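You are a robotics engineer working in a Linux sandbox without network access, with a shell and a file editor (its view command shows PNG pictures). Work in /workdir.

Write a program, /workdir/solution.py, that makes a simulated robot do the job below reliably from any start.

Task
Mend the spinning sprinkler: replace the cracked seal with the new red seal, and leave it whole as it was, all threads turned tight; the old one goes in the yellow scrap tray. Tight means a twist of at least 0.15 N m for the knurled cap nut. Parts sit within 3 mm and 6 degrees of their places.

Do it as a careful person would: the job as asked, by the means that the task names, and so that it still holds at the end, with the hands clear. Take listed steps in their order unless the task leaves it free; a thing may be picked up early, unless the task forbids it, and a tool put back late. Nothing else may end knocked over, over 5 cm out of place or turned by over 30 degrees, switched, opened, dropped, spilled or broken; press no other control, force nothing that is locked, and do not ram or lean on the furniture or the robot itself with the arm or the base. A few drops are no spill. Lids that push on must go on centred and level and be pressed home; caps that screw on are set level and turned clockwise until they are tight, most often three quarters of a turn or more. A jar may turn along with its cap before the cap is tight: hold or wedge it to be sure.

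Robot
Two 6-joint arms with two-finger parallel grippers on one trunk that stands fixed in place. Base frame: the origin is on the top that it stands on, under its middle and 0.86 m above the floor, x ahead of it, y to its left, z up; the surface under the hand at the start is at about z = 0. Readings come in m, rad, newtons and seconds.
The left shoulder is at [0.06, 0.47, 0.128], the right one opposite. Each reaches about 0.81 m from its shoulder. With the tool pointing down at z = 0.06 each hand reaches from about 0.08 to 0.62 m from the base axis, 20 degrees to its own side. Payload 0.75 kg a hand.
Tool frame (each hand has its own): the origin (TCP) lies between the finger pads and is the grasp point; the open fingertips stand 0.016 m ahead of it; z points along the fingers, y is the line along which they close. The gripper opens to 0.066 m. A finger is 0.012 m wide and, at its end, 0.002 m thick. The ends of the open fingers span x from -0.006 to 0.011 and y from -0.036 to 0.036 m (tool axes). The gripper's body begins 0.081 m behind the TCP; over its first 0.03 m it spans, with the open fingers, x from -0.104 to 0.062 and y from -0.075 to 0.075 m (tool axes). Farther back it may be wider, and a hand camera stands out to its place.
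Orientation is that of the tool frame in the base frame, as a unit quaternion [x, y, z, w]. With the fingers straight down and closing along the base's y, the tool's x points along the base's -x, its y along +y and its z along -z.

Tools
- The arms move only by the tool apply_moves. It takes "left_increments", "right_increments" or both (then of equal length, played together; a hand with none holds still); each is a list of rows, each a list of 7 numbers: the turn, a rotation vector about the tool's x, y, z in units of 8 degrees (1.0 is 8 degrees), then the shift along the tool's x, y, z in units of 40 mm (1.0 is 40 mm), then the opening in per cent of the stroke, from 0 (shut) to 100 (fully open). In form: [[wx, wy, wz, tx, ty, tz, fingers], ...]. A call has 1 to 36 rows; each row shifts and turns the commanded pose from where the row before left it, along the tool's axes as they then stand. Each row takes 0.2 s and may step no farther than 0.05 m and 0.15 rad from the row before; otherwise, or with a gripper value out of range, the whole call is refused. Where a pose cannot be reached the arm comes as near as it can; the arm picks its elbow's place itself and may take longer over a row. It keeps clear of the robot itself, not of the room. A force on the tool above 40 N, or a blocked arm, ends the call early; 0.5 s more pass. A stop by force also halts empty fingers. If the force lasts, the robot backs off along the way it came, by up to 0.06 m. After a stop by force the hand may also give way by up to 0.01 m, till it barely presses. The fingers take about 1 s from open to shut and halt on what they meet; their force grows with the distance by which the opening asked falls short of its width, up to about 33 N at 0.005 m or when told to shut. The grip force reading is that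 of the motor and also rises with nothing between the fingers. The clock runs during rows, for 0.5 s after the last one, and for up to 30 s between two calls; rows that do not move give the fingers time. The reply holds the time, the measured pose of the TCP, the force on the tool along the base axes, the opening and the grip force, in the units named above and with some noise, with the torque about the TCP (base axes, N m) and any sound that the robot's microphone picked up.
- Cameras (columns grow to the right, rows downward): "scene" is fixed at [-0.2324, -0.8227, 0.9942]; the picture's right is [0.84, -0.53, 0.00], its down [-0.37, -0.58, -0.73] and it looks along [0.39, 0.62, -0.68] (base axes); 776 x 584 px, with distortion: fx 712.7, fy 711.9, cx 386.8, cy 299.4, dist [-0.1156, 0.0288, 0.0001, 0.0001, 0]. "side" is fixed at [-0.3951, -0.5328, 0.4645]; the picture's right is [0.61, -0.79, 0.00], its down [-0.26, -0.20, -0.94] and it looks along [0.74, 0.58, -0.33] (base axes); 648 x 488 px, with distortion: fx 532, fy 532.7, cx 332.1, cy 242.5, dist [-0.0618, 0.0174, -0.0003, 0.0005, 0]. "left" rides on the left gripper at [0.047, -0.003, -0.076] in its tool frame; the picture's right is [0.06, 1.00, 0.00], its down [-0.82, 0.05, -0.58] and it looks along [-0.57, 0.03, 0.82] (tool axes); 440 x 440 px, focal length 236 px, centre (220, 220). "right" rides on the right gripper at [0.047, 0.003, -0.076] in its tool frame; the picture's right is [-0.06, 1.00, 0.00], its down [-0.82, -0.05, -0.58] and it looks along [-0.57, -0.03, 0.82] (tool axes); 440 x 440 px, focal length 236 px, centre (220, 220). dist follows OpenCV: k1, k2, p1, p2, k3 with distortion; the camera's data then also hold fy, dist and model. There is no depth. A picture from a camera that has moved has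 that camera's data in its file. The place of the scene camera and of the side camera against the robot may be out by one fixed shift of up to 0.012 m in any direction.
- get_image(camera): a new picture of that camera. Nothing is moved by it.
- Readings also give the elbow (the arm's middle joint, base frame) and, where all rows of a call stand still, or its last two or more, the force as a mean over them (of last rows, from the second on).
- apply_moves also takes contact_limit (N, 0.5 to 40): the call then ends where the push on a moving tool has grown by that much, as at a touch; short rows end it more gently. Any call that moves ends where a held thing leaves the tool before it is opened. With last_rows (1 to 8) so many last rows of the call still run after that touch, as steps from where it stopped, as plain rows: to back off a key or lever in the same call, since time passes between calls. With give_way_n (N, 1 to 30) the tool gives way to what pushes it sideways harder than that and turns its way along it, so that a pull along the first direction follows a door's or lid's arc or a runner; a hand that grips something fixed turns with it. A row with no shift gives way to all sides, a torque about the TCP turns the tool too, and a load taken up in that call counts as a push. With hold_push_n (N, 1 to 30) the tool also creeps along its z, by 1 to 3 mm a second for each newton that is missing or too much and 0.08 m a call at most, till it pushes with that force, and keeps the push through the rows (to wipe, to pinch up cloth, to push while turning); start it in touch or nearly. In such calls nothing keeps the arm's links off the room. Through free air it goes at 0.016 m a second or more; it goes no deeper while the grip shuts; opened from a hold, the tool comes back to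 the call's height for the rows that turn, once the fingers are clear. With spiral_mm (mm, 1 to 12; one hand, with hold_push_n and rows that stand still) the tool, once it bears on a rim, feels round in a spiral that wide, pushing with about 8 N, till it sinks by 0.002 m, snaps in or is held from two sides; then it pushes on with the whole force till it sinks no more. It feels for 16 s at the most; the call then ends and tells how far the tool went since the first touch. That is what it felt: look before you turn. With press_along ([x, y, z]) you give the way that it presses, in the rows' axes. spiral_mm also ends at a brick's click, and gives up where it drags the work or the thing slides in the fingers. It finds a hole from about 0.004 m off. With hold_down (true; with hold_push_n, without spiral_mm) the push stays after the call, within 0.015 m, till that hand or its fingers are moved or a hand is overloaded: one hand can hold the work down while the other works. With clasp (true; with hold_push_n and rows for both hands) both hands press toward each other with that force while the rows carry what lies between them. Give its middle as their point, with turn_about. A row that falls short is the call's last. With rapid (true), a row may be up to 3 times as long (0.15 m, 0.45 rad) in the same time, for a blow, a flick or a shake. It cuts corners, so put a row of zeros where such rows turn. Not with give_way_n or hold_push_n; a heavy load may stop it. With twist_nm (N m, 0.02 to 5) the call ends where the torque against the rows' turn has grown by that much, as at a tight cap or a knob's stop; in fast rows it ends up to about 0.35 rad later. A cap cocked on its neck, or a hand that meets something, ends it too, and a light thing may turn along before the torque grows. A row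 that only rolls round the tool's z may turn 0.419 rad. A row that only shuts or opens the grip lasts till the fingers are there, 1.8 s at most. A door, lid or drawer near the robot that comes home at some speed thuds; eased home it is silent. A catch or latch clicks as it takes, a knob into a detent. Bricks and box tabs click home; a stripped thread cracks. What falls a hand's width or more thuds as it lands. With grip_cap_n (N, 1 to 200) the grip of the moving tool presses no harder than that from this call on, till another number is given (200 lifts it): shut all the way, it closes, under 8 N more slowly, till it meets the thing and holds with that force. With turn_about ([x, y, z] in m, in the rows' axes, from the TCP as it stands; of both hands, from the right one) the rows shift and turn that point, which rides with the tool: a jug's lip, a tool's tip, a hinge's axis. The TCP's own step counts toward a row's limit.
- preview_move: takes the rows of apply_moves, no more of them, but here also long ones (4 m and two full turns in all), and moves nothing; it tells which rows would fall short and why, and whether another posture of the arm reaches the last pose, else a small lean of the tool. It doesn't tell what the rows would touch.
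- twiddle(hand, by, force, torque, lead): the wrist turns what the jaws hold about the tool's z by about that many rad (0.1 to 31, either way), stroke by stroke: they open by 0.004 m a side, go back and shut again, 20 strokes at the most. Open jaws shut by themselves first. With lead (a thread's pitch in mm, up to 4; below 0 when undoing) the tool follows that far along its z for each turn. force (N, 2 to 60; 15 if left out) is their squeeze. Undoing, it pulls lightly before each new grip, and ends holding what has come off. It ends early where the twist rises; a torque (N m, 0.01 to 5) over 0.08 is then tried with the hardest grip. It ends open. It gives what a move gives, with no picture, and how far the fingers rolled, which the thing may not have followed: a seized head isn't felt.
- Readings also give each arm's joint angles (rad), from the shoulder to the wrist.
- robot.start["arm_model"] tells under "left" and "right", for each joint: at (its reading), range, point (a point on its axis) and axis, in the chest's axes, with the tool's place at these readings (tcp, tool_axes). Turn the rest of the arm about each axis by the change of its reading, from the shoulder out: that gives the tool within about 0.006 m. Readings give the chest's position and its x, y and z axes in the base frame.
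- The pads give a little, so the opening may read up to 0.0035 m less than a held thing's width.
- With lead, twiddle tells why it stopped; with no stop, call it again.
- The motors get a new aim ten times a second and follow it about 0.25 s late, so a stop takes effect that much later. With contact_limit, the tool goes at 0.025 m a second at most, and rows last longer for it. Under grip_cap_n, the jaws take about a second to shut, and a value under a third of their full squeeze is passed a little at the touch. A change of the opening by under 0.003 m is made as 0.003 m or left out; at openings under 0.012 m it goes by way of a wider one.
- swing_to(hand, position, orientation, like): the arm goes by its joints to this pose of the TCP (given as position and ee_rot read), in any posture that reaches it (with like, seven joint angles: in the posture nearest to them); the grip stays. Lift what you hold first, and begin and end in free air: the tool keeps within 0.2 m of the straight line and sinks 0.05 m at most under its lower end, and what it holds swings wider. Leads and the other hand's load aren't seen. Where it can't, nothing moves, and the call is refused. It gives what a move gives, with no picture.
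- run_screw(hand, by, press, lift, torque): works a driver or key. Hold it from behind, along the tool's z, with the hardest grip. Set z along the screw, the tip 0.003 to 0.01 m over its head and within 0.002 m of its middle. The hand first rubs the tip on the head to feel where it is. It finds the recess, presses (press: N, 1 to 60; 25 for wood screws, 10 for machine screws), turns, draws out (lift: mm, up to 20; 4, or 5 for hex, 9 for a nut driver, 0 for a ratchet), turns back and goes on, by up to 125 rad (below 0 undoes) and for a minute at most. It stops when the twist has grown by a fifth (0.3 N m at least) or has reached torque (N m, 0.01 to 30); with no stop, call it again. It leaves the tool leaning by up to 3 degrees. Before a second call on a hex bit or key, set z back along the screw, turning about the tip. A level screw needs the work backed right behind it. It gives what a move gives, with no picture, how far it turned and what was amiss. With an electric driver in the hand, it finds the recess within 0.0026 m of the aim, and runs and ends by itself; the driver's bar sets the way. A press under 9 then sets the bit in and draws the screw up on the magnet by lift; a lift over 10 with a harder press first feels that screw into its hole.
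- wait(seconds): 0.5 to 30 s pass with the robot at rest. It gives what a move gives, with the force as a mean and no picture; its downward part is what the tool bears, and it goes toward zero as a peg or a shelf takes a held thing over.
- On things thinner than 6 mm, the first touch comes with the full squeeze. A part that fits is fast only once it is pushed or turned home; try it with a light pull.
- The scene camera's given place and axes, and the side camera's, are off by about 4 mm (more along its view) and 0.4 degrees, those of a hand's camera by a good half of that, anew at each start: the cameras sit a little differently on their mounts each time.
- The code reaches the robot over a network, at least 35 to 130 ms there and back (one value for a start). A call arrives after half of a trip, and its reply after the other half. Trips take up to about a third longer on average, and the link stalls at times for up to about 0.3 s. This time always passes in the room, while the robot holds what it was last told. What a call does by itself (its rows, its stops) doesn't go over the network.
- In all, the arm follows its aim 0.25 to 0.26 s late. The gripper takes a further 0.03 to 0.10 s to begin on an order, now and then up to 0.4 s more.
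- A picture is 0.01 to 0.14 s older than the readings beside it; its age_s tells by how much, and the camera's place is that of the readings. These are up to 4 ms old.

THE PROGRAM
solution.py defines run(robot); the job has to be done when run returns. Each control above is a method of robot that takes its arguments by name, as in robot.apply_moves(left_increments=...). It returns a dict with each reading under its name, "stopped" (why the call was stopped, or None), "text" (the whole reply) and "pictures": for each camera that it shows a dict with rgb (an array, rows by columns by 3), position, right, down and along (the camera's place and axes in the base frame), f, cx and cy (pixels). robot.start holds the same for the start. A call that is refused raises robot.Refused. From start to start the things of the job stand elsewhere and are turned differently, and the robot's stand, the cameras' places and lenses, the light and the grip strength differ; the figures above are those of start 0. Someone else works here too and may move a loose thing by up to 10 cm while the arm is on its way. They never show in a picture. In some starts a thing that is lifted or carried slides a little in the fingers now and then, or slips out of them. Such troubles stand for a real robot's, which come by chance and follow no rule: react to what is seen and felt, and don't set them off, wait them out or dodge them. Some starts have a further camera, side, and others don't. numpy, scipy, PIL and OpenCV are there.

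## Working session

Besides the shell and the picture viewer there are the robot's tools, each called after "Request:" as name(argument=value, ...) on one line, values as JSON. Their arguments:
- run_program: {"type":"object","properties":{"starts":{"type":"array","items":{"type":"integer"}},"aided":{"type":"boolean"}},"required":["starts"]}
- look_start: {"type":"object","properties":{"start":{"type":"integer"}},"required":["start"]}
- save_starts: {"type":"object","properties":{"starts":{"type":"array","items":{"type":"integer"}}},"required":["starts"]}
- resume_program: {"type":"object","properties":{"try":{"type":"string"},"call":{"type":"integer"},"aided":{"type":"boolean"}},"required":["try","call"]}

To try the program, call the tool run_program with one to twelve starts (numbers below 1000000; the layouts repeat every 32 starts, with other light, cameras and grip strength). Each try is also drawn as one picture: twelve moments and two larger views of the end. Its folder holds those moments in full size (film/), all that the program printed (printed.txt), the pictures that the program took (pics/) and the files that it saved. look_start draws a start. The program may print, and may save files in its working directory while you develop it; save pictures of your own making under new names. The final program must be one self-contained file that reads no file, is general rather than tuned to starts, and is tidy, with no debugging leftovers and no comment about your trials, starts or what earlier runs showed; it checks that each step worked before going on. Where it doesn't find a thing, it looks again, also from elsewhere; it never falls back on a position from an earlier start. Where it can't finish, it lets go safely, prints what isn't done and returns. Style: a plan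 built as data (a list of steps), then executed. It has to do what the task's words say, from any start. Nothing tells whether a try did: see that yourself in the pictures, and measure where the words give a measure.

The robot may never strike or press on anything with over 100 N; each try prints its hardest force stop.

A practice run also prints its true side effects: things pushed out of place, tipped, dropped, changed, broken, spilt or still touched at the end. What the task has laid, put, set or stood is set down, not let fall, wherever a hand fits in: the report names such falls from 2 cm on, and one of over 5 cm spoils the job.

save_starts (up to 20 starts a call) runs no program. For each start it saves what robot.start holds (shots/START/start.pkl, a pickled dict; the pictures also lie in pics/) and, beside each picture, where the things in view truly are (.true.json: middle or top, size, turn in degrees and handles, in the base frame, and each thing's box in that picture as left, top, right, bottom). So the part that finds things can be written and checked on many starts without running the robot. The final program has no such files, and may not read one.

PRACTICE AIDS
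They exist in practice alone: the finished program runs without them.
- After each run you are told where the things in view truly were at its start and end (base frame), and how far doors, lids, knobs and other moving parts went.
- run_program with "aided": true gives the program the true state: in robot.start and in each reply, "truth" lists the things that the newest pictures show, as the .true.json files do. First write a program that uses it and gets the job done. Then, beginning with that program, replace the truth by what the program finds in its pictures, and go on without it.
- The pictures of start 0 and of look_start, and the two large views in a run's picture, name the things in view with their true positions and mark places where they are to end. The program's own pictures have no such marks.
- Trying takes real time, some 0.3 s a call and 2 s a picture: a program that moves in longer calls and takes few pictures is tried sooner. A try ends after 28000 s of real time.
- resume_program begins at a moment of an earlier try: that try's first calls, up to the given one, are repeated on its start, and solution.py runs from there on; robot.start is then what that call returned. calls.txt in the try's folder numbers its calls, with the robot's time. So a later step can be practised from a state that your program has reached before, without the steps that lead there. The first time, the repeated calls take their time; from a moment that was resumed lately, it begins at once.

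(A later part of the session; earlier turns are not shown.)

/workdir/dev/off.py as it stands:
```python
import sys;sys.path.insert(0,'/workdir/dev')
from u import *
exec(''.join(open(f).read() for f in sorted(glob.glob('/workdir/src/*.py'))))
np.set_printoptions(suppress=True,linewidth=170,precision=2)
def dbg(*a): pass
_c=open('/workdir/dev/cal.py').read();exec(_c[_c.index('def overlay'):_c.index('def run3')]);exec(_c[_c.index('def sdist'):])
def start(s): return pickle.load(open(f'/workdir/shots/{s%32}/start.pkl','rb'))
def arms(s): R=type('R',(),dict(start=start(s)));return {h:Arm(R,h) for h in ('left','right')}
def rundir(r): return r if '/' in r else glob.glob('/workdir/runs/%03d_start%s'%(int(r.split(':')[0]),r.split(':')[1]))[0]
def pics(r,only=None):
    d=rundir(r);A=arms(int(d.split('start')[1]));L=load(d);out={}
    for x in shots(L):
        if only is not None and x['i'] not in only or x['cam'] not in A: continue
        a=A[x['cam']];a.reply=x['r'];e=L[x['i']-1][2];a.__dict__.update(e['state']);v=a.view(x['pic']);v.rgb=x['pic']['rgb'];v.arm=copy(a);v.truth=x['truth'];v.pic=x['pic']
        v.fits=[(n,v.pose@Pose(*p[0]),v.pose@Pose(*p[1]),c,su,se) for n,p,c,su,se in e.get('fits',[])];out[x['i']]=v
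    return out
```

```bash
cd /workdir && head -c 29000 src/e_job.py
```

```text
# ------------------------------------------------------------------- the job

CRUISE = 0.235
POST = np.array([-0.015, 0.0, 0.0])
MIDDLE = np.array([0.15, 0.0, 0.0])
WIDE, AJAR = 0.046, 0.038
TWIST = 0.22
THIRD = 2 * np.pi / 3

# Where a hand looks over the table from: bearing from its shoulder toward the
# middle (degrees), distance, height and lean (degrees).  It rests at the first.
LOOKOUTS = [(20, 0.22, 0.30, 0), (75, 0.22, 0.28, -10), (52, 0.30, 0.29, 0), (105, 0.24, 0.29, -10),
            (75, 0.40, 0.26, 0), (52, 0.46, 0.26, 0), (135, 0.24, 0.30, 0)]


class Job:
    """What is known of the things, and the skills that the plan is made of."""

    def __init__(self, robot):
        self.arms = [Arm(robot, hand) for hand in ("left", "right")]
        self.places = {SPRINKLER: MIDDLE}
        self.bulky = np.zeros((0, 3))
        self.stack = [OLD_SEAL, ROTOR, NUT]
        self.rise = 0.0          # how far above its seat the topmost part of the stack is
        self.held = None
        self.grasp = None        # the held part's pose in the tool frame
        self.lean = 0.0          # how the fingers were meant to lean against it
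        self.rotor_home = None   # which way one arm of the rotor pointed at first
        self.rotor_mark = 0.0    # which way that arm points now
        self.troubled = False

    # Getting about

    def go_to_lookout(self, index):
        angle, distance, height, lean = LOOKOUTS[index]
        angle *= -self.arm.side * DEG
        point = at_height(self.arm.shoulder + distance * level(angle), height)
        self.arm.travel(pointing_down(point, angle, lean * DEG), 0.28)

    def use(self, arm):
        if arm is not self.arm:
            self.go_to_lookout(0)
            self.arm = arm

    def use_arm_for(self, *places):
        def effort(arm):
            return max(0.46, *apart(places, arm.shoulder)) - 0.01 * (arm is self.arm)
        self.use(min(self.arms, key=effort))

    def travel(self, goal):
        """Cross to a pose above the sprinkler's height and wide of the robot's post."""
        arm, start = self.arm, self.arm.tool
        way = start.p + np.linspace(0, 1, 21)[:, None] * (goal.p - start.p)
        gaps = apart(way, POST)
        if gaps.min() < min(0.19, gaps[0], gaps[-1]) - 5 * MM:
            corner = POST + 0.19 * level(bearing(way[gaps.argmin()] - POST))
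            arm.travel(Pose(at_height(corner, arm.floor + CRUISE), start.R), arm.floor + CRUISE)
        arm.travel(goal, arm.floor + CRUISE)

    def look_at(self, place, back=0.03, aside=0.0):
        heading = self.arm.azimuth(place)
        point = place - back * level(heading) + aside * level(heading + np.pi / 2)
        self.travel(pointing_down(at_height(point, self.arm.floor + CRUISE), heading))
        return self.arm.look()

    def gap_to_bulky(self, points):
        return apart(points[..., None, :], self.bulky).min(-1, initial=1)

    def headings(self, place):
        """The headings that the wrist allows at a place, the easiest first."""
        return self.arm.azimuth(place) + np.array(sorted(range(-150, 151, 2), key=abs)) * DEG

    def heading_at(self, place, headings=None):
        """The heading that best keeps the gripper's body off tall things at a place."""
        headings = self.headings(place) if headings is None else headings
        body = np.array([[0.104, 0, 0], [0.09, 0.05, 0], [0.09, -0.05, 0], [0.02, 0.08, 0],
                         [0.02, -0.08, 0], [-0.06, 0.04, 0], [-0.06, -0.04, 0]])
        body = place + body @ turn(-UP * headings[:, None])
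        sprinkler = SPRINKLER.room if ROTOR in self.stack else 0.02
        gap = np.minimum.reduce([apart(body, POST) - 0.04, self.gap_to_bulky(body) + 0.02,
                                 apart(body, self.arm.shoulder) - 0.09,
                                 apart(body, self.places[SPRINKLER]) - sprinkler]).min(1)
        return headings[np.argmax(gap >= min(gap.max(), 0.035))]

    def heading_over_spindle(self):
        """A heading from which no rotor arm lies in line with the spindle."""
        headings = self.headings(self.places[SPRINKLER])
        return headings[np.argmax(np.abs(wrap(headings - self.rotor_home, THIRD / 2)) > 22 * DEG)]

    def lean_for(self, part, *places):
        """The least lean of the fingers that reaches over the spindle and to the places."""
        def stretch(lean):
            return max(Arm.EASY_STRETCH, *(arm.stretch(pointing_down(point, arm.azimuth(point), lean))
                                           for point in (top, *places)))
        arm = self.arm
        top = at_height(self.places[SPRINKLER], arm.floor + SPINDLE_TOP + part.hold + 0.02)
        return min(np.arange(0, 21, 4) * DEG, key=stretch)

    def parking(self, part):
        """A free place on the table, with room for the hand, near the sprinkler."""
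        taken = {thing: place for thing, place in self.places.items() if thing is not part}
        if part is NUT and ROTOR in self.stack:
            taken[ROTOR] = self.parking(ROTOR)
        grid = floor_grid(MIDDLE, 0.5, 0.01).reshape(-1, 3)
        grid = grid[(np.abs(grid[:, 0] - 0.13) < 0.215) & (np.abs(grid[:, 1]) < 0.46)
                    & (np.abs(apart(grid, self.arm.shoulder) - 0.36) < 0.14)]
        room = max(part.room, 0.04)
        gaps = [self.gap_to_bulky(grid) - max(room, 0.08), apart(grid, POST) - max(room, 0.09) - 0.06,
                apart(grid, self.arm.shoulder) - room - 0.1, apart(grid, self.places[SPRINKLER]) - 0.22]
        gaps += [apart(grid, place) - thing.room - room for thing, place in taken.items()]
        merit = np.minimum(np.min(gaps, 0), 0.035) - 0.03 * apart(grid, self.places[SPRINKLER])
        dbg('parking', part.name, grid[merit.argmax()], np.array(gaps)[:, merit.argmax()])
        return at_height(grid[merit.argmax()], self.arm.floor)

    # Finding things

    def find_sprinkler(self, view, span, doubt, shape=None):
        """Fit the sprinkler, whose uprightness also shows the arm's sag (doubt, in degrees)."""
        arm, fits = self.arm, []
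        shape = shape or ASSEMBLY[self.stack[-1] if self.stack else None]
        near = at_height(self.places[SPRINKLER], arm.floor)
        for _, place in spot(view, SPRINKLER.patch, near, span, 2):
            ray = unit(place - view.pose.p)
            cov = leeway(6, 0, ray * (5 + 6 * doubt))
            foot = Pose(fit(view, [FOOT], Pose(place), cov + leeway(0, doubt),
                            seek(view, [FOOT], Pose(place), cov)).pose.p)
            fits.append(fit(view, shape, foot, leeway(6, doubt),
                            seek(view, shape, foot, leeway(0, doubt, ray * doubt))))
        best = max(fits, key=lambda found: found.support, default=None)
        if best is None or best.support < 0.48 or best.seen < 0.3:
            dbg('no sprinkler', best and best[1:])
            return None
        self.places[SPRINKLER] = base = arm.straighten(view, best.pose)
        dbg('sight', arm.hand, base / MM, best.pose.axis[:2] / DEG, np.array(best[1:]))
        arm.floor = base[2]
        return base

    def sight(self, view, doubt, shape=None):
        """Where the middle of the sprinkler's foot stands."""
        base = self.find_sprinkler(view, 0.15, doubt, shape)
        if base is None:
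            raise Setback("the sprinkler cannot be made out")
        return base

    def find(self, view, thing, span):
        """The pose of a thing on the table near its last place, or None."""
        near = at_height(self.places.get(thing, MIDDLE), self.arm.floor)
        found = []
        for score, place in spot(view, thing.patch, near, span, 5):
            if self.gap_to_bulky(place) < 0.01:
                continue
            if not thing.shape:
                found.append((score + 0.2, Pose(place)))
                continue
            best = match(view, thing.shape, Pose(place), leeway(3, 1, 7 * unit(place - view.pose.p)))
            if best.seen > 0.5:
                found.append((best.support, best.pose))
        merit, pose = max(found, key=lambda entry: entry[0], default=(0, None))
        dbg('find', thing.name, np.array([f[0] for f in found]), pose and pose.p / MM, pose and pose.axis[:2] / DEG)
        if merit < 0.6:
            return None
        self.places[thing] = pose.p
        if thing is ROTOR:
            self.follow_rotor(view, pose)
        return pose

    def follow_rotor(self, view, pose):
        """Keep track of which way one and the same arm of the rotor points."""
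        self.rotor_mark += wrap(rotor_bearing(view, pose) - self.rotor_mark, THIRD)

    def search(self, thing):
        """Look for a thing from every lookout of both arms."""
        for arm in sorted(self.arms, key=lambda other: other is not self.arm):
            self.use(arm)
            arm.grip(Arm.STROKE)
            for index in [*range(1, len(LOOKOUTS)), 0]:
                self.go_to_lookout(index)
                if self.find(arm.look(), thing, 0.45):
                    return
        raise Setback(f"the {thing.name} is nowhere to be seen")

    def locate(self, thing, *destinations):
        """Bring an arm that also reaches the destinations over a thing; returns its pose."""
        for _ in range(3):
            before = self.places[thing]
            self.use_arm_for(before, *destinations)
            pose = self.find(self.look_at(before), thing, 0.15)
            if pose is None:
                self.search(thing)
            elif apart(pose.p, before) < 0.04:
                return pose
        raise Setback(f"the {thing.name} cannot be made out")

    def survey(self):
        """Find the things, and the places where something bulky stands."""
        grid, views = floor_grid(MIDDLE, 0.6, 0.01), []
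        for self.arm in self.arms:
            self.arm.grip(Arm.STROKE)
            self.go_to_lookout(0)
        for arm in self.arms:
            self.use(arm)
            pictures = [arm.look().picture]
            for index in range(1, len(LOOKOUTS)):
                self.go_to_lookout(index)
                view = arm.look()
                pictures.append(view.picture)
                if self.find_sprinkler(view, 0.4, 3.5) is not None:
                    break
            views += [arm.view(picture) for picture in pictures]
        if self.places[SPRINKLER] is MIDDLE:
            raise Setback("the sprinkler is nowhere to be seen")
        taken = np.uint8(~np.any([bare_table(view, grid) for view in views], 0))
        taken = cv2.morphologyEx(taken, cv2.MORPH_OPEN, np.ones((12, 12), np.uint8))
        self.bulky = grid[taken > 0]
        for thing in (TRAY, NEW_SEAL):
            if not any(self.find(view, thing, 0.4) for view in views):
                self.search(thing)
        self.locate(TRAY)

    def is_on_spindle(self, view, part, expected, doubt):
        """Whether a part is seen on the spindle within doubt (mm) of a rise; notes its rise."""
        base = self.places[SPRINKLER]
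        view = view.behind({NUT: [SEATED_HUB], ROTOR: [THREAD]}.get(part, [THREAD, SHAFT]), Pose(base))
        found = match(view, part.shape, Pose(base + UP * (part.seat + expected)),
                      leeway((0.3 + doubt / 30, 0.3 + doubt / 30, doubt), 0.7))
        dbg('on spindle', part.name, (found.pose.p - base - UP * part.seat) / MM, np.array(found[1:]))
        if found.support < 0.45 or found.seen < 0.25:
            return False
        self.rise = found.pose.p[2] - base[2] - part.seat
        return True

    def trace(self, part):
        """Find out whether a part that left the fingers is on the spindle."""
        if part in self.stack:
            self.stack.remove(part)
        self.places[part] = self.arm.tool.p
        self.arm.grip(WIDE)
        view = self.look_at(self.places[SPRINKLER])
        self.sight(view, 0.1, [FOOT])
        span = SPINDLE_TOP - part.seat
        if self.is_on_spindle(view, part, span / 2, span / MM / 2):
            self.note_on_spindle(part)

    def note_on_spindle(self, part):
        self.places.pop(part, None)
        if part not in self.stack:
            self.stack.append(part)

    # Handling parts

    def plan_grasp(self, part, lean):
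        """Choose how the part is to sit in the tool frame."""
        tool = pointing_down(np.zeros(3), 0, lean)
        pads = tool.apply(np.array([0.5 * MM if part is NUT else 2 * MM, 0, 0.015]))
        self.grasp, self.lean = tool.inverse() @ Pose(pads - UP * (part.hold - 0.015)), lean

    def carrying(self, point, heading):
        """The tool's pose when the part in its grasp stands upright on a point."""
        turned = pointing_down(point, heading).R
        turned = swing(turned @ self.grasp.axis, UP) @ turned
        return Pose(point - turned @ self.grasp.p, turned)

    @property
    def underside(self):
        """Where the middle of the held part's underside is."""
        return self.arm.tool.apply(self.grasp.p)

    def is_holding(self):
        return self.arm.opening == 0 and 0.023 < self.arm.width < 0.033

    def close_on(self, part):
        self.arm.grip(0)
        dbg('grip', part.name, self.arm.width, self.arm.read('grip_force'))
        self.held = part
        if not self.is_holding():
            raise Setback(f"the fingers missed the {part.name}")

    def check_grasp(self):
        """Measure how the held part sits; returns the view with that part masked out."""
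        part = self.held
        if not self.is_holding():
            raise Setback(f"the {part.name} has slipped out")
        view = self.arm.look()
        expected = view.tool @ self.grasp
        found = match(view, part.shape, expected, leeway(1.2, 1.0 if part is ROTOR else 0))
        slid = match(view, part.shape, expected, leeway((4, 0.7, 4), (2, 8)))
        dbg('free', (view.tool.inverse() @ slid.pose).p / MM, (view.tool.inverse() @ slid.pose).axis[:2] / DEG, np.array(slid[1:]))
        if slid.support > max(found.support + 0.15, 0.6):
            found = slid
        dbg('held', part.name, (view.tool.inverse() @ found.pose).p / MM, (view.tool.inverse() @ found.pose).axis[:2] / DEG, np.array(found[1:]))
        if found.support < 0.4:
            raise Setback(f"the {part.name} sits askew in the fingers")
        self.grasp = view.tool.inverse() @ found.pose
        return view.behind(part.shape, found.pose)

    def let_go(self, height):
        """Open and rise straight to a height above the table."""
        arm = self.arm
        arm.ease()
        arm.grip(max(AJAR, arm.opening))
        self.held = None
        arm.move(Pose(at_height(arm.tool.p, max(arm.floor + height, arm.tool.p[2])), arm.tool.R), 0.015)

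    def pick_up(self, part, destination):
        """Take a part from the table in the grasp that its destination needs."""
        place = self.locate(part, destination).p
        arm, headings = self.arm, self.headings(place)
        if part is ROTOR:
            wanted = self.heading_over_spindle() + self.rotor_mark - self.rotor_home
            misses = np.abs(wrap(headings - wanted, THIRD)) + 0.2 * np.abs(wrap(headings - wanted))
            headings = headings[[misses.argmin()]]
        heading = self.heading_at(place, headings)
        self.plan_grasp(part, self.lean_for(part, place))
        arm.grip(WIDE)
        for gap in (0.07, 0.03):
            self.travel(self.carrying(place + UP * gap, heading))
            pose = self.find(arm.look(), part, 0.04)
            if pose is None or apart(pose.p, place) > gap / 3:
                raise Setback(f"the {part.name} is no longer where it was")
            place = pose.p
        arm.move(self.carrying(place + UP * 8 * MM, heading), 0.01)
        arm.settle(self.carrying(place, heading), 0.8 * MM, 1.2 * MM)
        self.close_on(part)
        arm.move(arm.tool.shifted(UP * 0.03), 0.01)
        self.check_grasp()

    def put_down(self, place):
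        """Lower the held part until it stands, and let it go."""
        arm, part, heading = self.arm, self.held, self.heading_at(place)
        if part is ROTOR:
            self.rotor_mark += heading - arm.heading
        self.travel(self.carrying(place + UP * 0.04, heading))
        arm.move(self.carrying(place + UP * 0.012, heading), 0.01)
        if arm.creep(self.carrying(place - UP * 0.025, heading), 3 * MM, 4.5 * MM):
            raise Setback(f"the {part.name} met no surface")
        self.places[part] = self.underside
        self.let_go(0.1)

    def grip_on_spindle(self, part, *destinations):
        """Grip a seal or the rotor where it sits; returns the hand's heading."""
        self.use_arm_for(self.places[SPRINKLER], *destinations)
        arm = self.arm
        arm.grip(WIDE)
        view = self.look_at(self.places[SPRINKLER])
        base = self.sight(view, 1.5)
        if part is ROTOR:
            self.follow_rotor(view, Pose(base + UP * (part.seat + self.rise)))
            if self.rotor_home is None:
                self.rotor_home = self.rotor_mark
        heading = self.heading_over_spindle()
        self.plan_grasp(part, self.lean_for(part, *destinations))
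        self.travel(self.carrying(base + UP * (0.175 - part.hold), heading))
        if apart(base, self.sight(arm.look(), 0.5)) > 0.01:
            raise Setback("the sprinkler is no longer where it was")
        place = self.places[SPRINKLER] + UP * (part.seat + self.rise)
        arm.move(self.carrying(place + UP * 8 * MM, heading), 0.012)
        arm.settle(self.carrying(place, heading), 0.7 * MM)
        self.close_on(part)
        return heading

    def grip_nut(self, roll):
        """Turn the open hand to a roll angle and grip the nut on the spindle's axis."""
        self.plan_grasp(NUT, 0)
        tool = self.arm.tool
        if self.held and angle_between(tool.axis, -UP) < 2 * DEG:
            self.arm.grip(AJAR)
        else:
            self.let_go(0.2)
            self.use_arm_for(self.places[SPRINKLER])
            self.arm.grip(WIDE)
            base = self.sight(self.look_at(self.places[SPRINKLER]), 1.5)
            self.travel(self.carrying(base + UP * 0.175, self.arm.azimuth(base)))
        arm = self.arm
        arm.roll(roll)
        view = arm.look()
        base = self.sight(view, 0.3)
        if apart(base, arm.tool.p) > 0.02:
            raise Setback("the sprinkler is no longer where it was")
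        self.is_on_spindle(view, NUT, self.rise, 1.5)
        arm.settle(self.carrying(base + UP * (NUT.seat + self.rise), arm.heading), 0.7 * MM)
        self.close_on(NUT)

    # Taking the sprinkler apart

    def unscrew(self):
        """Undo the nut stroke by stroke until a light pull lifts it off."""
        for _ in range(12):
            self.grip_nut(Arm.ROLL)
            arm = self.arm
            turned, stop = arm.roll(-Arm.ROLL, -2 * Arm.ROLL * PITCH)
            self.rise -= turned * PITCH
            dbg('stroke', self.rise / MM, stop, arm.read('moment'), arm.width)
            if self.rise > THREAD_LENGTH:
                start = arm.tool
                if arm.creep(start.shifted(UP * 0.016), 3 * MM, 5 * MM):
                    return
                arm.nudge(start)
        raise Setback("the cap nut does not come off")

    def pull_off(self, part):
        heading = self.grip_on_spindle(part, *([self.places[TRAY]] if part is OLD_SEAL else []))
        self.arm.move(self.carrying(self.places[SPRINKLER] + UP * (SPINDLE_TOP + 0.015), heading), 5 * MM)

    def take_off(self, part):
        if part is NUT:
            self.unscrew()
        else:
            self.pull_off(part)
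        self.stack.remove(part)
        self.rise = 0.0
        self.check_grasp()

    def set_aside(self, part):
        if part in self.stack:
            self.take_off(part)
        if self.held:
            self.put_down(self.parking(part))
            if self.find(self.arm.look(), part, 0.04):
                return
        self.locate(part)

    def is_in_tray(self, part):
        self.arm.grip(Arm.STROKE)
        tray = self.locate(TRAY).p
        dbg('in tray', spot(self.arm.look(), part.patch, tray, 0.055, 1))
        return any(score > 0.4 for score, _ in spot(self.arm.look(), part.patch, tray, 0.055, 1))

    def scrap(self, part):
        if part in self.stack:
            self.take_off(part)
        elif not self.held:
            if self.is_in_tray(part):
                return
            self.pick_up(part, self.places[TRAY])
        tray = self.find(self.look_at(self.places[TRAY]), TRAY, 0.15)
        if tray:
            self.travel(self.carrying(tray.p + UP * 0.06, self.heading_at(tray.p)))
            tray = self.find(self.check_grasp(), TRAY, 0.15)
        if tray is None or apart(tray.p, self.underside) > 0.025:
            raise Setback("the scrap tray is no longer where it was")
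        self.put_down(at_height(self.underside, tray.p[2] + 4 * MM))
        if not self.is_in_tray(part):
            raise Setback(f"the {part.name} is not in the tray")

    # Putting it together

    def line_up(self, part):
        """Fetch a part and hold it just over the spindle's tip; returns the hand's heading."""
        if not self.held:
            self.pick_up(part, self.places[SPRINKLER])
        arm, heading = self.arm, self.heading_over_spindle()
        base = at_height(self.places[SPRINKLER], arm.floor)
        self.travel(self.carrying(base + UP * (SPINDLE_TOP + 0.035) + 0.015 * level(heading), heading))
        for gap, doubt in ((0.02, 1.5), (8 * MM, 0.3), (4 * MM, 0.15)):
            view = self.check_grasp()
            base = self.sight(view, doubt)
            if part is ROTOR and gap > 5 * MM:
                seen = rotor_bearing(view, view.tool @ self.grasp)
                heading = arm.heading + wrap(self.rotor_home - seen, THIRD)
                self.rotor_mark = self.rotor_home
            goal = self.carrying(base + UP * (SPINDLE_TOP + gap), heading)
            if gap > 0.01:
                arm.move(goal, 0.01)
            elif apart(goal.p, arm.tool.p) > 0.015:
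                raise Setback("the sprinkler is no longer where it was")
            else:
                arm.settle(goal, 0.4 * MM if gap < 5 * MM else 1.5 * MM, 2 * MM)
            dbg('  lined', (arm.tool.p - goal.p) / MM)
        return heading

    def feel_in(self, goal, step, lag):
        """Sink to a pose, rubbing round in small circles wherever the part catches."""
        arm = self.arm
        while not arm.creep(goal, step, lag):
            caught = arm.tool.p[2]
            arm.look()  # dbg
            for index in range(18):
                offset = level(arm.heading + index * 1.1) * (0.8 + 0.12 * index) * MM
                arm.nudge(Pose(at_height(goal.p + offset, caught - lag), goal.R), touching=True)
                dbg('   rub', offset[:2] / MM, (arm.tool.p - at_height(goal.p, caught)) / MM)
                if arm.tool.p[2] < caught - 1.8 * MM:
                    goal = Pose(at_height(arm.tool.p, goal.p[2]), goal.R)
                    break
            else:
                raise Setback(f"the {self.held.name} catches on the spindle")

    def slide_on(self, part):
        if part not in self.stack or self.rise > 2 * MM:
            heading = self.grip_on_spindle(part) if part in self.stack else self.line_up(part)
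            arm, base = self.arm, self.places[SPRINKLER]
            for height, step, lag in ((SPINDLE_TOP - 0.02, 2, 4), (part.seat + 4 * MM, 5, 9)):
                if self.underside[2] > base[2] + height:
                    self.feel_in(self.carrying(base + UP * height, heading), step * MM, lag * MM)
                    base = at_height(self.underside, base[2])
            arm.creep(arm.tool.shifted(-UP * 0.02), 4 * MM, 9 * MM)
            self.note_on_spindle(part)
            self.rise = 0.0
        self.let_go(0.175)
        view = self.arm.look()
        self.sight(view, 0.5)
        if not self.is_on_spindle(view, part, 0.0, 3):
            self.trace(part)
        if part not in self.stack or self.rise > 2 * MM:
            raise Setback(f"the {part.name} is not on its seat")

    def start_nut(self):
        """Set the nut on the thread and turn it backward a little, so that it lies level."""
        heading = self.line_up(NUT)
        arm, base = self.arm, self.places[SPRINKLER]
        arm.creep(self.carrying(base + UP * NUT.seat, heading), 2 * MM)
        rest = at_height(base, self.underside[2] - 2 * MM)
        dbg('nut rests', (rest[2] - base[2]) / MM + 2)
        arm.look()  # dbg
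        if not self.lean:
            for angle in (0.5, 1.0, 1.5):
                arm.move(self.carrying(rest, heading - angle), touching=True)
        arm.ease()
        self.note_on_spindle(NUT)
        self.rise = THREAD_LENGTH

    def screw_on(self):
        if NUT not in self.stack:
            self.start_nut()
        stops = 0
        for stroke in range(14):
            self.grip_nut(-Arm.ROLL)
            turned, stop = self.arm.roll(Arm.ROLL, 2 * Arm.ROLL * PITCH, 0.25, twist_nm=TWIST)
            stuck = stroke > 2 and self.rise > THREAD_LENGTH - MM
            self.rise -= turned * PITCH
            dbg('stroke', self.rise / MM, turned, stop, self.arm.read('moment'), self.arm.width)
            tight = "torque" in (stop or "")
            stops += tight
            if tight and self.rise < 1.5 * MM:
                return self.let_go(0.2)
            if stuck or stops == 3:
                break
        self.take_off(NUT)
        raise Setback("the cap nut does not run down its thread")

    def inspect(self):
        self.use_arm_for(self.places[SPRINKLER])
        self.arm.grip(Arm.STROKE)
        view = self.look_at(self.places[SPRINKLER], 0.02)
        self.sight(view, 1.0)
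        if not self.is_on_spindle(view, NUT, 0.0, 3) or self.rise > 2.5 * MM:
            raise Setback("the cap nut is not seen on its seat")

    def withdraw(self):
        if self.held:
            self.put_down(self.parking(self.held))
        self.go_to_lookout(0)

    # After a setback

    def recover(self, regrasp):
        """Get the hand clear and find out what has become of the part that it had."""
        arm, part = self.arm, self.held
        arm.ease()
        if part and self.is_holding() and not (part is NUT and NUT in self.stack):
            lift = max(arm.floor + SPINDLE_TOP + 0.02 - self.underside[2], 0)
            free = (apart(self.underside, self.places[SPRINKLER]) > 0.01
                    or arm.creep(arm.tool.shifted(UP * lift), 6 * MM, 0.014))
            if free and self.is_holding():
                if part in self.stack:
                    self.stack.remove(part)
                    self.rise = 0.0
                if regrasp:
                    self.put_down(self.parking(part))
                return
        self.let_go(0.2)
        if part:
            self.trace(part)


Step = namedtuple("Step", "title skill arguments", defaults=[()])

PLAN = [
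    Step("find the things", Job.survey),
    Step("unscrew the cap nut and set it aside", Job.set_aside, (NUT,)),
    Step("lift off the rotor and set it aside", Job.set_aside, (ROTOR,)),
    Step("put the cracked seal in the scrap tray", Job.scrap, (OLD_SEAL,)),
    Step("fit the red seal", Job.slide_on, (NEW_SEAL,)),
    Step("put the rotor back", Job.slide_on, (ROTOR,)),
    Step("screw the cap nut tight", Job.screw_on),
    Step("look the sprinkler over", Job.inspect),
    Step("take the hands away", Job.withdraw),
]
ATTEMPTS = 6


def carry_out(job, step, refusal):
    """Try a step until it has worked.  Every second retry takes the part afresh."""
    for attempt in range(ATTEMPTS):
        dbg('=====', step.title, job.arm.reply['time_s'])
        try:
            if job.troubled:
                job.recover(regrasp=attempt % 2 == 0)
                job.troubled = False
            step.skill(job, *step.arguments)
            return True
        except (Setback, refusal) as trouble:
            print(f"{step.title}: {trouble}")
            job.troubled = True
    return False


def run(robot):
    job = Job(robot)
    for index, step in enumerate(PLAN):
        if not carry_out(job, step, robot.Refused):
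            carry_out(job, PLAN[-1], robot.Refused)
            print("Not done: " + "; ".join(step.title for step in PLAN[index:-1] or PLAN[-1:]))
            return
    print("The sprinkler is mended.")
```

```bash
cd /workdir && tail -c +29001 src/e_job.py; cat dev/ed.py; cat dev/rec.py; cat build.sh
```

```text
def sub(f,a,b):
    f=[x for x in __import__('glob').glob('/workdir/src/'+f+'*.py')][0]
    s=open(f).read();assert s.count(a)==1,(f,s.count(a),a);open(f,'w').write(s.replace(a,b))
def between(f,a,z,b):
    f=[x for x in __import__('glob').glob('/workdir/src/'+f+'*.py')][0]
    s=open(f).read();i=s.index(a);j=s.index(z,i+1) if z else len(s);open(f,'w').write(s[:i]+b+s[j:])


import pickle as _pk, builtins as _bi, traceback as _tb
np.set_printoptions(suppress=True,linewidth=200,precision=2)
_LOG=[];_SEEN={}
def dbg(*a):
    with open('dbg.txt','a') as f: _bi.print(f'[{len(_LOG)}]',*a,file=f)
def print(*a):
    _bi.print(*a); dbg('>>',*a)
class _Rec:
    def __init__(s,robot): s.robot=robot; s.start=robot.start; s.Refused=robot.Refused
    def __getattr__(s,name):
        def f(**k):
            r=getattr(s.robot,name)(**k)
            _LOG.append((name,k,{a:(v if a!='pictures' else {c:dict(q) for c,q in v.items()}) for a,v in r.items()}))
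            if name!='get_image':
                x=[l for l in r['text'].split('\n') if not l.startswith(('time_s','left_','right_','chest')) and 'allow a turn' not in l and l.strip()]
                if x: dbg('TEXT',x)
            return r
        return f
_look=Arm.look
def _look2(s):
    v=_look(s); _LOG[-1][2]['state']=dict(sag=s.sag.copy(),mount_error=s.mount_error.copy(),floor=s.floor)
    T=[(t['name'].split()[-2][:3]+t['name'].split()[-1][:3],*[round(c*1e3) for c in t['centre'][:2]],round(t['foot_top_z'][0]*1e3),round(t['yaw']),t['tilt']) for t in _LOG[-1][2].get('truth') or [] if 'centre' in t]
    N=[t for t in T if _SEEN.get(t[0])!=t];_SEEN.update({t[0]:t for t in T})
    if N: dbg('TRUE',*[' '.join(map(str,t))+' |' for t in N])
    return v
Arm.look=_look2
_fit=fit
def fit(view,shape,expected,cov,start=None):
    f=_fit(view,shape,expected,cov,start)
    if _LOG and not isinstance(shape[0],Finger):
        cam=view.pose.inverse()
        _LOG[-1][2].setdefault('fits',[]).append(([next((k for k,v in globals().items() if v is p),'?') for p in shape],[((cam@q).p,(cam@q).R) for q in (expected,f.pose)],cov,f.support,f.seen))
    return f
_run=run
def run(robot):
    try: _run(_Rec(robot))
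    except Exception: dbg(_tb.format_exc()); raise
    finally: _pk.dump(_LOG,open('log.pkl','wb'))
#!/bin/sh
# build.sh [final]
cd /workdir
if [ "$1" = final ]; then cat src/*.py | grep -v -E '^\s*dbg\(|# dbg$' > solution.py; else cat src/*.py dev/rec.py > solution.py; fi
python3 -c "import ast;ast.parse(open('solution.py').read())" && wc -l solution.py
```

```bash
cd /workdir && ls runs/016_start8 && cat runs/016_start8/printed.txt && grep -n "creep" runs/016_start10/dbg.txt | head -60; cat dev/show.py; cat dev/tr.py
```

```text
calls.txt
dbg.txt
film
film.png
log.pkl
pics
printed.txt
solution.py
unscrew the cap nut and set it aside: the right arm was stopped: stopped in row 4 (right hand): the held thing left the tool; the commanded pose is now the measured one
lift off the rotor and set it aside: the right arm was stopped: stopped in row 17 (right hand): the held thing left the tool; the commanded pose is now the measured one
screw the cap nut tight: the cap nut is no longer where it was
screw the cap nut tight: the cap nut is no longer where it was
screw the cap nut tight: the cap nut is no longer where it was
screw the cap nut tight: the cap nut is no longer where it was
screw the cap nut tight: the cap nut is no longer where it was
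screw the cap nut tight: the cap nut is no longer where it was
Not done: screw the cap nut tight; look the sprinkler over
41:[73]    creep [-0.3  -1.4  -1.97] 170.1 [ -0.4  -6.3 -21.5] [ 0.51 -0.15  0.04]
42:[74]    creep [-0.6  -2.7  -3.73] 171.0 [ -1.2  -9.1 -23.9] [ 0.42 -0.21  0.01]
43:[75]    creep [ 0.5 -3.4 -3.7] 173.7 [ -1.6 -14.4 -26.3] [ 0.34 -0.24  0.05]
44:[76]    creep [ 0.4  -3.3  -6.27] 173.8 [ -1.3 -10.8 -21.3] [ 0.08 -0.18  0.06]
50:[85]    creep [-0.1  -0.6   1.03] 172.5 [-0.7 -0.1 -6.3] [ 0.32 -0.05 -0.04]
51:[86]    creep [0.3  0.3  0.37] 174.5 [ 0.4  0.3 -6.3] [ 0.27 -0.02  0.01]
52:[87]    creep [ 0.1 -0.3  1.2] 178.0 [ 0.9  3.2 -5.4] [ 0.21 -0.03  0.02]
53:[88]    creep [0.3  0.1  0.13] 179.6 [-0.1  1.3 -6. ] [ 0.25 -0.04  0.01]
54:[89]    creep [-0.4  -1.9   0.57] 182.7 [ 0.5  0.9 -6.6] [ 0.24 -0.05 -0.02]
55:[90]    creep [ 0.2 -0.2  0.8] 185.6 [-0.4  0.1 -6.3] [ 0.29 -0.02 -0.01]
61:[97]    creep [-1.34  0.43 -0.62] 32.0 [-2.2  0.6  4.5] [-0.28 -0.08 -0.04]
62:[98]    creep [-1.24  0.43 -0.44] 29.3 [-1.5  0.8  4.1] [-0.25 -0.14 -0.08]
63:[99]    creep [-1.24  0.83 -0.66] 26.2 [-0.3  1.9  4.4] [-0.29 -0.11 -0.05]
64:[100]    creep [-1.24  0.53  0.62] 24.6 [ 2.  -1.3 12.3] [-0.45 -0.1   0.02]
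65:[101]    creep [-1.24  1.13  3.01] 24.1 [ 1.2 -3.1 22.1] [-0.52 -0.17 -0.07]
66:[102]    creep [-1.34  1.43  4.59] 22.8 [ 3.  -6.1 25.4] [-0.46 -0.27 -0.02]
77:[128]    creep [-0.45 -0.41 -0.76] 49.5 [0.6 1.2 2.1] [ 0.01  0.3  -0.05]
78:[129]    creep [-0.65 -0.31 -0.13] 47.3 [ 1.2 -0.3  1.6] [ 0.    0.29 -0.03]
79:[130]    creep [-1.35 -0.11 -0.69] 43.9 [ 0.1 -0.6  2. ] [ 0.02  0.31 -0.03]
80:[131]    creep [-0.35 -0.11  0.24] 42.0 [0.5 0.3 8. ] [ 0.07  0.36 -0.04]
81:[132]    creep [-0.05 -0.41  2.58] 41.5 [-1.2 -1.2 20. ] [ 0.03  0.53 -0.08]
82:[133]    creep [ 1.05 -0.21  4.82] 40.9 [-2.3 -1.1 22.1] [ 0.05  0.48 -0.11]
98:[160]    creep [-0.34 -1.15 -2.35] 30.7 [1.  2.9 3.5] [-0.27  0.14  0.01]
99:[161]    creep [ 0.26  0.65 -1.21] 29.0 [-3.1 -5.2  2.1] [-0.15  0.2  -0.03]
100:[162]    creep [-0.64 -0.35 -1.66] 25.7 [0.6 2.6 4.1] [-0.2   0.2  -0.02]
101:[163]    creep [ 0.96  1.55 -0.81] 23.7 [-2.3 -2.   5.3] [-0.25  0.22 -0.02]
102:[164]    creep [1.06 1.55 1.83] 23.5 [-4.6 -4.7 11.6] [-0.04  0.16  0.04]
103:[165]    creep [1.36 2.15 4.28] 23.1 [-4.4 -6.1 30.7] [-0.44  0.5  -0.01]
121:[176]    creep [-0.56 -0.25 -1.34] 31.7 [ 0.8 -0.2  5.3] [-0.25  0.21 -0.01]
123:[177]    creep [-0.46 -0.15 -2.29] 27.9 [-0.6  0.7  4.6] [-0.2   0.18 -0.06]
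125:[178]    creep [-0.66 -0.25 -1.53] 25.8 [1.9 1.7 5.1] [-0.25  0.2  -0.02]
127:[179]    creep [-0.26 -0.15 -0.87] 23.6 [ 0.2  2.7 11.6] [-0.17  0.22 -0.04]
129:[180]    creep [-0.06  0.05  1.68] 23.3 [-2.7 -1.7 24.7] [-0.19  0.29 -0.03]
131:[181]    creep [0.14 0.45 4.44] 23.2 [-5.3 -6.3 32.5] [-0.29  0.32 -0.02]
142:[188]    creep [-0.72  0.63 -0.53] 28.7 [0.3 1.1 4.3] [-0.21  0.22 -0.04]
144:[189]    creep [-0.42  0.53 -0.86] 25.5 [1.7 1.2 4.3] [-0.23  0.2  -0.09]
146:[190]    creep [-0.52  0.43  0.22] 23.7 [0.3 2.4 4.8] [-0.21  0.25 -0.1 ]
148:[191]    creep [-0.22  0.83  0.29] 20.9 [0.8 0.8 4. ] [-0.22  0.22 -0.07]
150:[192]    creep [-0.52  0.43  1.26] 19.0 [ 0.6  1.  11.5] [-0.18  0.24 -0.08]
152:[193]    creep [-0.32  0.53  4.03] 18.9 [-1.2  0.1 16.4] [-0.24  0.26 -0.05]
154:[194]    creep [-0.12  0.73  6.8 ] 18.8 [-2.1 -2.9 20.3] [-0.24  0.32 -0.03]
# usage: show.py run:start call[,call..] [size] [cx,cy,half]
exec(open('/workdir/dev/off.py').read())
def draw(v,size=660,box=None,fits=None,thr=0.0):
    cx,cy,h=box or (220,220,220);k=size/(2*h)
    M=np.float32([[k,0,-(cx-h-.5)*k-.5],[0,k,-(cy-h-.5)*k-.5]]);im=cv2.warpAffine(np.ascontiguousarray(v.rgb),M,(size,size),flags=cv2.INTER_CUBIC)
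    best={}
    for f in (v.fits if fits is None else fits):
        if f[0]==['FOOT']: continue
        if f[4]>=best.get(tuple(f[0]),(0,0,0,0,thr))[4]: best[tuple(f[0])]=f
    for n,e,p,c,su,se in best.values():
        E=Edges(v,[globals()[x] for x in n if x in globals()],p)
        for q in E.pixels@M[:,:2].T+M[:,2]: cv2.circle(im,tuple(np.rint(q*8).astype(int)),8,(0,255,255),-1,cv2.LINE_AA,3)
    return im
if __name__=='__main__':
    items=[(a.rsplit(':',1)[0],[int(c) for c in a.rsplit(':',1)[1].split(',')]) for a in sys.argv[1].split('+')]
    size=int(sys.argv[2]) if len(sys.argv)>2 else 440;box=tuple(map(int,sys.argv[3].split(','))) if len(sys.argv)>3 and sys.argv[3]!='-' else None
    ims=[];lab=[]
    for r,cs in items:
        P=pics(r,cs)
        for c in cs: ims.append(draw(P[c],size,box,[] if len(sys.argv)>4 else None));lab.append(f'{r}:{c}')
    mont(ims,'/workdir/v.png',min(len(ims),1400//size),None,lab)
exec(open('/workdir/dev/off.py').read())
L=load(rundir(sys.argv[1]));h=sys.argv[2];names=sys.argv[5].split(',')
for i in range(int(sys.argv[3]),min(int(sys.argv[4]),len(L))+1):
    n,k,r=L[i-1];T=[([round(c*1e3) for c in t['centre'][:2]],round(t['foot_top_z'][0]*1e3),t['yaw'],t['tilt']) for t in r.get('truth') or [] if 'centre' in t and any(x in t['name'] for x in names)]
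    if n=='get_image': print(i,'pic',*T)
    else: print(i,np.array(r[h+'_position'])*1e3,r[h+'_width'],r[h+'_grip_force'],r[h+'_wrist_force'],len(k.get(h+'_increments',[])),r['time_s'],*T)
```

```bash
cd /workdir && for d in runs/016_start* runs/015_start*; do echo == $d; awk '/===== unscrew/{f=1} /===== lift/{f=0} f' $d/dbg.txt | grep -E "stroke|creep.* 1[6-9][0-9]\.[0-9] \[" | sed -E 's/\[([0-9]+)\] stroke ([0-9.-]{1,4}).*/S\2/; s/.*creep \[[^]]*\] ([0-9.]+) \[[^]]* ([-0-9.]+) *\] \[.*/(\1 \2)/' | tr '\n' ' '; echo; done
```

```text
== runs/016_start10
S2.11 S3.88 S5.09 S6.62 S7.97 S9.36 (170.1 -21.5) (171.0 -23.9) (173.7 -26.3) (173.8 -21.3) S10.7 (172.5 -6.3) (174.5 -6.3) (178.0 -5.4) (179.6 -6.) (182.7 -6.6) (185.6 -6.3) 
== runs/016_start11
S1.92 S3.24 S4.62 S5.98 S7.33 S8.60 S9.67 (177.4 -7.3) (180.6 -7.1) (181.2 -5.3) (184.1 -7.4) (187.9 -7.8) (190.9 -7.5) 
== runs/016_start12
S1.61 S3.03 S4.34 S5.77 S6.99 S10.2 (169.2 -9.) (169.3 -18.3) S9.99 (169.8 -6.3) (171.6 -5.9) (174.9 -5.9) (178.5 -2.4) (178.9 -8.) (182.3 -8.4) 
== runs/016_start13
S2.38 S2.92 S4.20 S5.27 S6.78 S7.73 S8.93 S10.2 (170.4 -5.8) (173.7 -5.1) (176.6 -6.) (179.0 -6.) (181.0 -6.) (183.8 -7.7) 
== runs/016_start14
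S1.44 S3.15 S4.70 S5.99 S7.14 S8.58 S9.48 (171.9 -5.7) (173.8 -6.2) (177.8 -7.1) (180.3 -7.7) (183.4 -8.2) (185.6 -7.3) 
== runs/016_start2
S1.18 S2.67 S4.05 S5.37 S6.92 S8.17 S9.59 (172.5 -4.1) (174.5 -5.8) (177.3 -5.5) (178.2 -5.5) (184.7 -7.6) (187.3 -6.7) 
== runs/016_start5
S1.39 S2.72 S4.05 S5.38 S6.71 S8.04 S10.1 (171.9 -5.2) (173.2 -5.6) (175.7 -6.3) (177.9 -7.1) (180.4 -6.) (181.7 -6.7) 
== runs/016_start7
S1.46 S3.12 S4.48 S5.95 S7.10 S8.49 S9.83 (173.3 -7.4) (175.8 -6.4) (176.3 -3.6) (179.8 -5.5) (181.7 -6.9) (184.4 -8.2) 
== runs/016_start8
S1.70 S3.20 S4.49 S5.94 S7.40 S8.69 S10.0 (172.9 -7.3) (176.3 -6.4) (178.2 -7.4) (181.7 -6.7) (183.4 -7.8) (187.2 -6.8) 
== runs/016_start9
S1.23 S3.24 S4.73 S5.85 S7.26 S8.76 S9.89 (175.3 -7.1) (176.7 -7.7) (179.2 -7.2) (172.8 -5.7) S10.0 (175.5 -2.8) (177.2 -4.2) (180.8 -7.1) (183.2 -7.7) (188.3 -7.3) (190.6 -6.3) S9.83 (172.7 -7.2) (175.9 -6.5) (178.6 -7.2) (181.7 4.4) (189.8 -6.4) (189.6 3.4) 
== runs/015_start0
S5.56 S11.1 S16.7 S22.3 S27.8 S33.4 S39.0 (174.8 -7.3) (175.3 -5.1) (179.3 -8.) (184.3 -6.5) (184.4 -3.1) 
== runs/015_start1
S5.58 S11.1 S16.7 S22.3 S27.8 S33.4 S39.0 (170.1 -0.8) (172.3 -5.5) (175.0 -3.6) (180.5 -6.1) (180.7 -3.1) 
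== runs/015_start2
S5.56 S11.1 S16.7 S22.3 S27.8 S33.4 S39.0 (177.1 -7.1) (179.8 -7.) (180.1 -1.) (186.1 -6.) (186.3 -1.8) 
== runs/015_start4
S5.57 S11.1 S16.7 S22.3 S27.8 S33.4 S39.0 (170.1 -7.7) (174.0 -7.) (176.6 -8.2) (179.0 -6.7) (182.7 -7.5) 
== runs/015_start5
S5.58 S11.1 S16.7 S22.3 S27.8 S33.4 S39.0 (170.4 -4.7) (173.5 -6.2) (175.1 -5.8) (178.5 -6.8) (180.6 -6.8) 
== runs/015_start6
S5.56 S11.1 S16.7 S22.2 S27.8 S33.4 S39.0 (166.3 -5.5) (169.5 -5.2) (171.0 -5.6) (173.1 -5.9) (179.5 -8.) 
== runs/015_start7
S5.56 S11.1 S16.7 S22.2 S27.8 S33.4 S38.9 (167.7 -5.8) (169.4 -5.5) (172.3 -5.8) (174.8 -7.) (177.1 -6.5) 
== runs/015_start8
S5.56 S11.1 S16.6 S22.2 S27.8 S33.4 S38.9 (171.2 -0.1) (173.0 -7.5) (176.7 -7.1) (180.1 -5.2) (183.7 -6.3) 
```

```bash
cd /workdir && for d in runs/016_start{5,7,9,10,14}; do echo == $d; grep -E "=====|TRUE.*spr[a-z]{3} " $d/dbg.txt | sed -E 's/TRUE.*(spr[a-z]{3} [^|]*)\|.*/\1/' | cut -c1-60 | tr '\n' ';'; echo; done; grep TRUE runs/016_start5/dbg.txt | head -3
```

```text
== runs/016_start5
[0] ===== find the things 0.0;[6] sprlea 502 -149 0 -111 0 ;[16] ===== unscrew the cap nut and set it aside 22.9;[97] ===== lift off the rotor and set it aside 158.3;[110] sprrot 159 -38 156 -81 0 ;[124] sprrot 340 -444 0 -148 0 ;[124] ===== put the cracked seal in the scrap tray 202.5;[159] ===== fit the red seal 254.2;[221] ===== put the rotor back 328.0;[236] sprrot 338 -443 25 -148 1 ;[240] sprrot 161 -19 177 -79 0 ;[242] sprrot 160 -38 167 -82 0 ;[244] sprrot 157 -39 155 -82 1 ;[279] sprrot 158 -38 84 -81 0 ;[279] ===== screw the cap nut tight 401.4;[289] ===== screw the cap nut tight 416.0;[325] sprrot 159 -38 84 -81 0 ;[362] sprfoo 172 -37 0 -81 0 ;[389] sprrot 159 -37 84 -81 0 ;[400] ===== look the sprinkler over 598.3;[403] sprrot 157 -36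 84 -83 0 ;[403] ===== take the hands away 601.3;
== runs/016_start7
[0] ===== find the things 0.0;[6] sprlea 459 -275 0 -84 0 ;[16] ===== unscrew the cap nut and set it aside 24.1;[37] sprrot 177 -47 84 -78 0 ;[99] ===== lift off the rotor and set it aside 163.6;[112] sprrot 178 -48 157 -79 0 ;[128] sprrot -29 -203 0 -45 0 ;[128] ===== put the cracked seal in the scrap tray 208.7;[164] ===== fit the red seal 260.7;[227] ===== put the rotor back 337.6;[247] sprrot -28 -206 27 -45 0 ;[248] ===== put the rotor back 369.1;[257] sprrot -24 -206 0 -41 0 ;[273] sprrot -23 -209 25 -40 1 ;[278] sprrot 183 -32 182 -72 0 ;[280] sprrot 178 -47 167 -79 0 ;[282] sprrot 177 -47 155 -79 0 ;[315] sprrot 177 -47 84 -79 0 ;[315] ===== screw the cap nut tight 448.2;[385] sprrot 177 -46 84 -79 0 ;[417] ===== look the sprinkler over 616.8;[420] sprrot 175 -42 84 -84 0 ;[420] ===== take the hands away 619.8;
== runs/016_start9
[0] ===== find the things 0.0;[6] sprlea 491 -358 0 -76 0 ;[14] ===== unscrew the cap nut and set it aside 23.0;[63] sprrot 290 22 84 -83 0 ;[98] ===== unscrew the cap nut and set it aside 170.2;[106] sprrot 290 23 84 -82 0 ;[142] ===== lift off the rotor and set it aside 240.4;[155] sprrot 288 24 157 -82 0 ;[169] sprrot 324 293 0 -55 0 ;[169] ===== put the cracked seal in the scrap tray 284.1;[184] sprfoo 303 23 0 -81 0 ;[206] ===== fit the red seal 340.5;[265] ===== put the rotor back 419.9;[279] sprrot 322 294 25 -55 1 ;[283] sprrot 299 8 179 -84 0 ;[285] sprrot 291 22 167 -82 0 ;[287] sprrot 290 22 155 -82 0 ;[322] sprrot 290 23 84 -82 0 ;[322] ===== screw the cap nut tight 493.9;[354] sprrot 290 22 84 -82 0 ;[423] ===== look the sprinkler over 668.0;[426] sprfoo 304 23 0 -82 0 ;[426] ===== take the hands away 672.0;
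== runs/016_start10
[0] ===== find the things 0.0;[6] sprlea 610 -227 0 -96 0 ;[14] ===== unscrew the cap nut and set it aside 19.8;[80] sprrot 145 -92 84 -97 0 ;[106] ===== lift off the rotor and set it aside 162.6;[123] sprrot 146 -91 156 -97 0 ;[137] sprrot 338 -452 0 -157 0 ;[137] ===== put the cracked seal in the scrap tray 208.3;[166] ===== put the cracked seal in the scrap tray 252.1;[182] ===== put the cracked seal in the scrap tray 271.8;[209] ===== put the cracked seal in the scrap tray 308.9;[225] ===== put the cracked seal in the scrap tray 327.4;[241] ===== put the cracked seal in the scrap tray 346.1;[257] ===== take the hands away 364.7;
== runs/016_start14
[0] ===== find the things 0.0;[6] sprlea 608 -211 0 -96 0 ;[16] ===== unscrew the cap nut and set it aside 25.3;[106] ===== lift off the rotor and set it aside 174.4;[118] sprrot 270 -11 157 -89 0 ;[133] sprrot 338 -433 0 -141 0 ;[133] ===== put the cracked seal in the scrap tray 218.2;[173] ===== fit the red seal 275.7;[233] sprfoo 282 -11 0 -89 0 ;[233] ===== put the rotor back 352.4;[249] ===== put the rotor back 378.4;[257] sprrot 337 -434 0 -140 0 ;[270] sprrot 336 -435 27 -141 1 ;[271] ===== put the rotor back 412.3;[279] sprrot 335 -437 0 -140 0 ;[297] sprrot 335 -439 29 -140 0 ;[301] sprrot 278 3 181 -91 0 ;[303] sprrot 268 -8 168 -89 0 ;[305] sprrot 269 -11 154 -90 0 ;[340] sprrot 269 -9 84 -89 0 ;[340] ===== screw the cap nut tight 501.8;[392] sprrot 270 -9 84 -90 0 ;[445] ===== look the sprinkler over 675.6;[448] sprrot 269 -9 84 -90 0 ;[448] ===== take the hands away 678.7;
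[6] TRUE sprfoo 172 -38 0 -81 0 | redsea 154 169 4 -70 0 | sprrot 159 -38 84 -81 0 | capnut 167 -39 136 -81 0 | crasea 167 -39 70 -81 0 | scrtra 160 -200 0 -92 0 | spadis 154 169 0 -70 0 | sprlea 502 -149 0 -111 0 |
[37] TRUE capnut 167 -39 137 -125 0 |
[43] TRUE capnut 167 -39 138 -164 0 |
```

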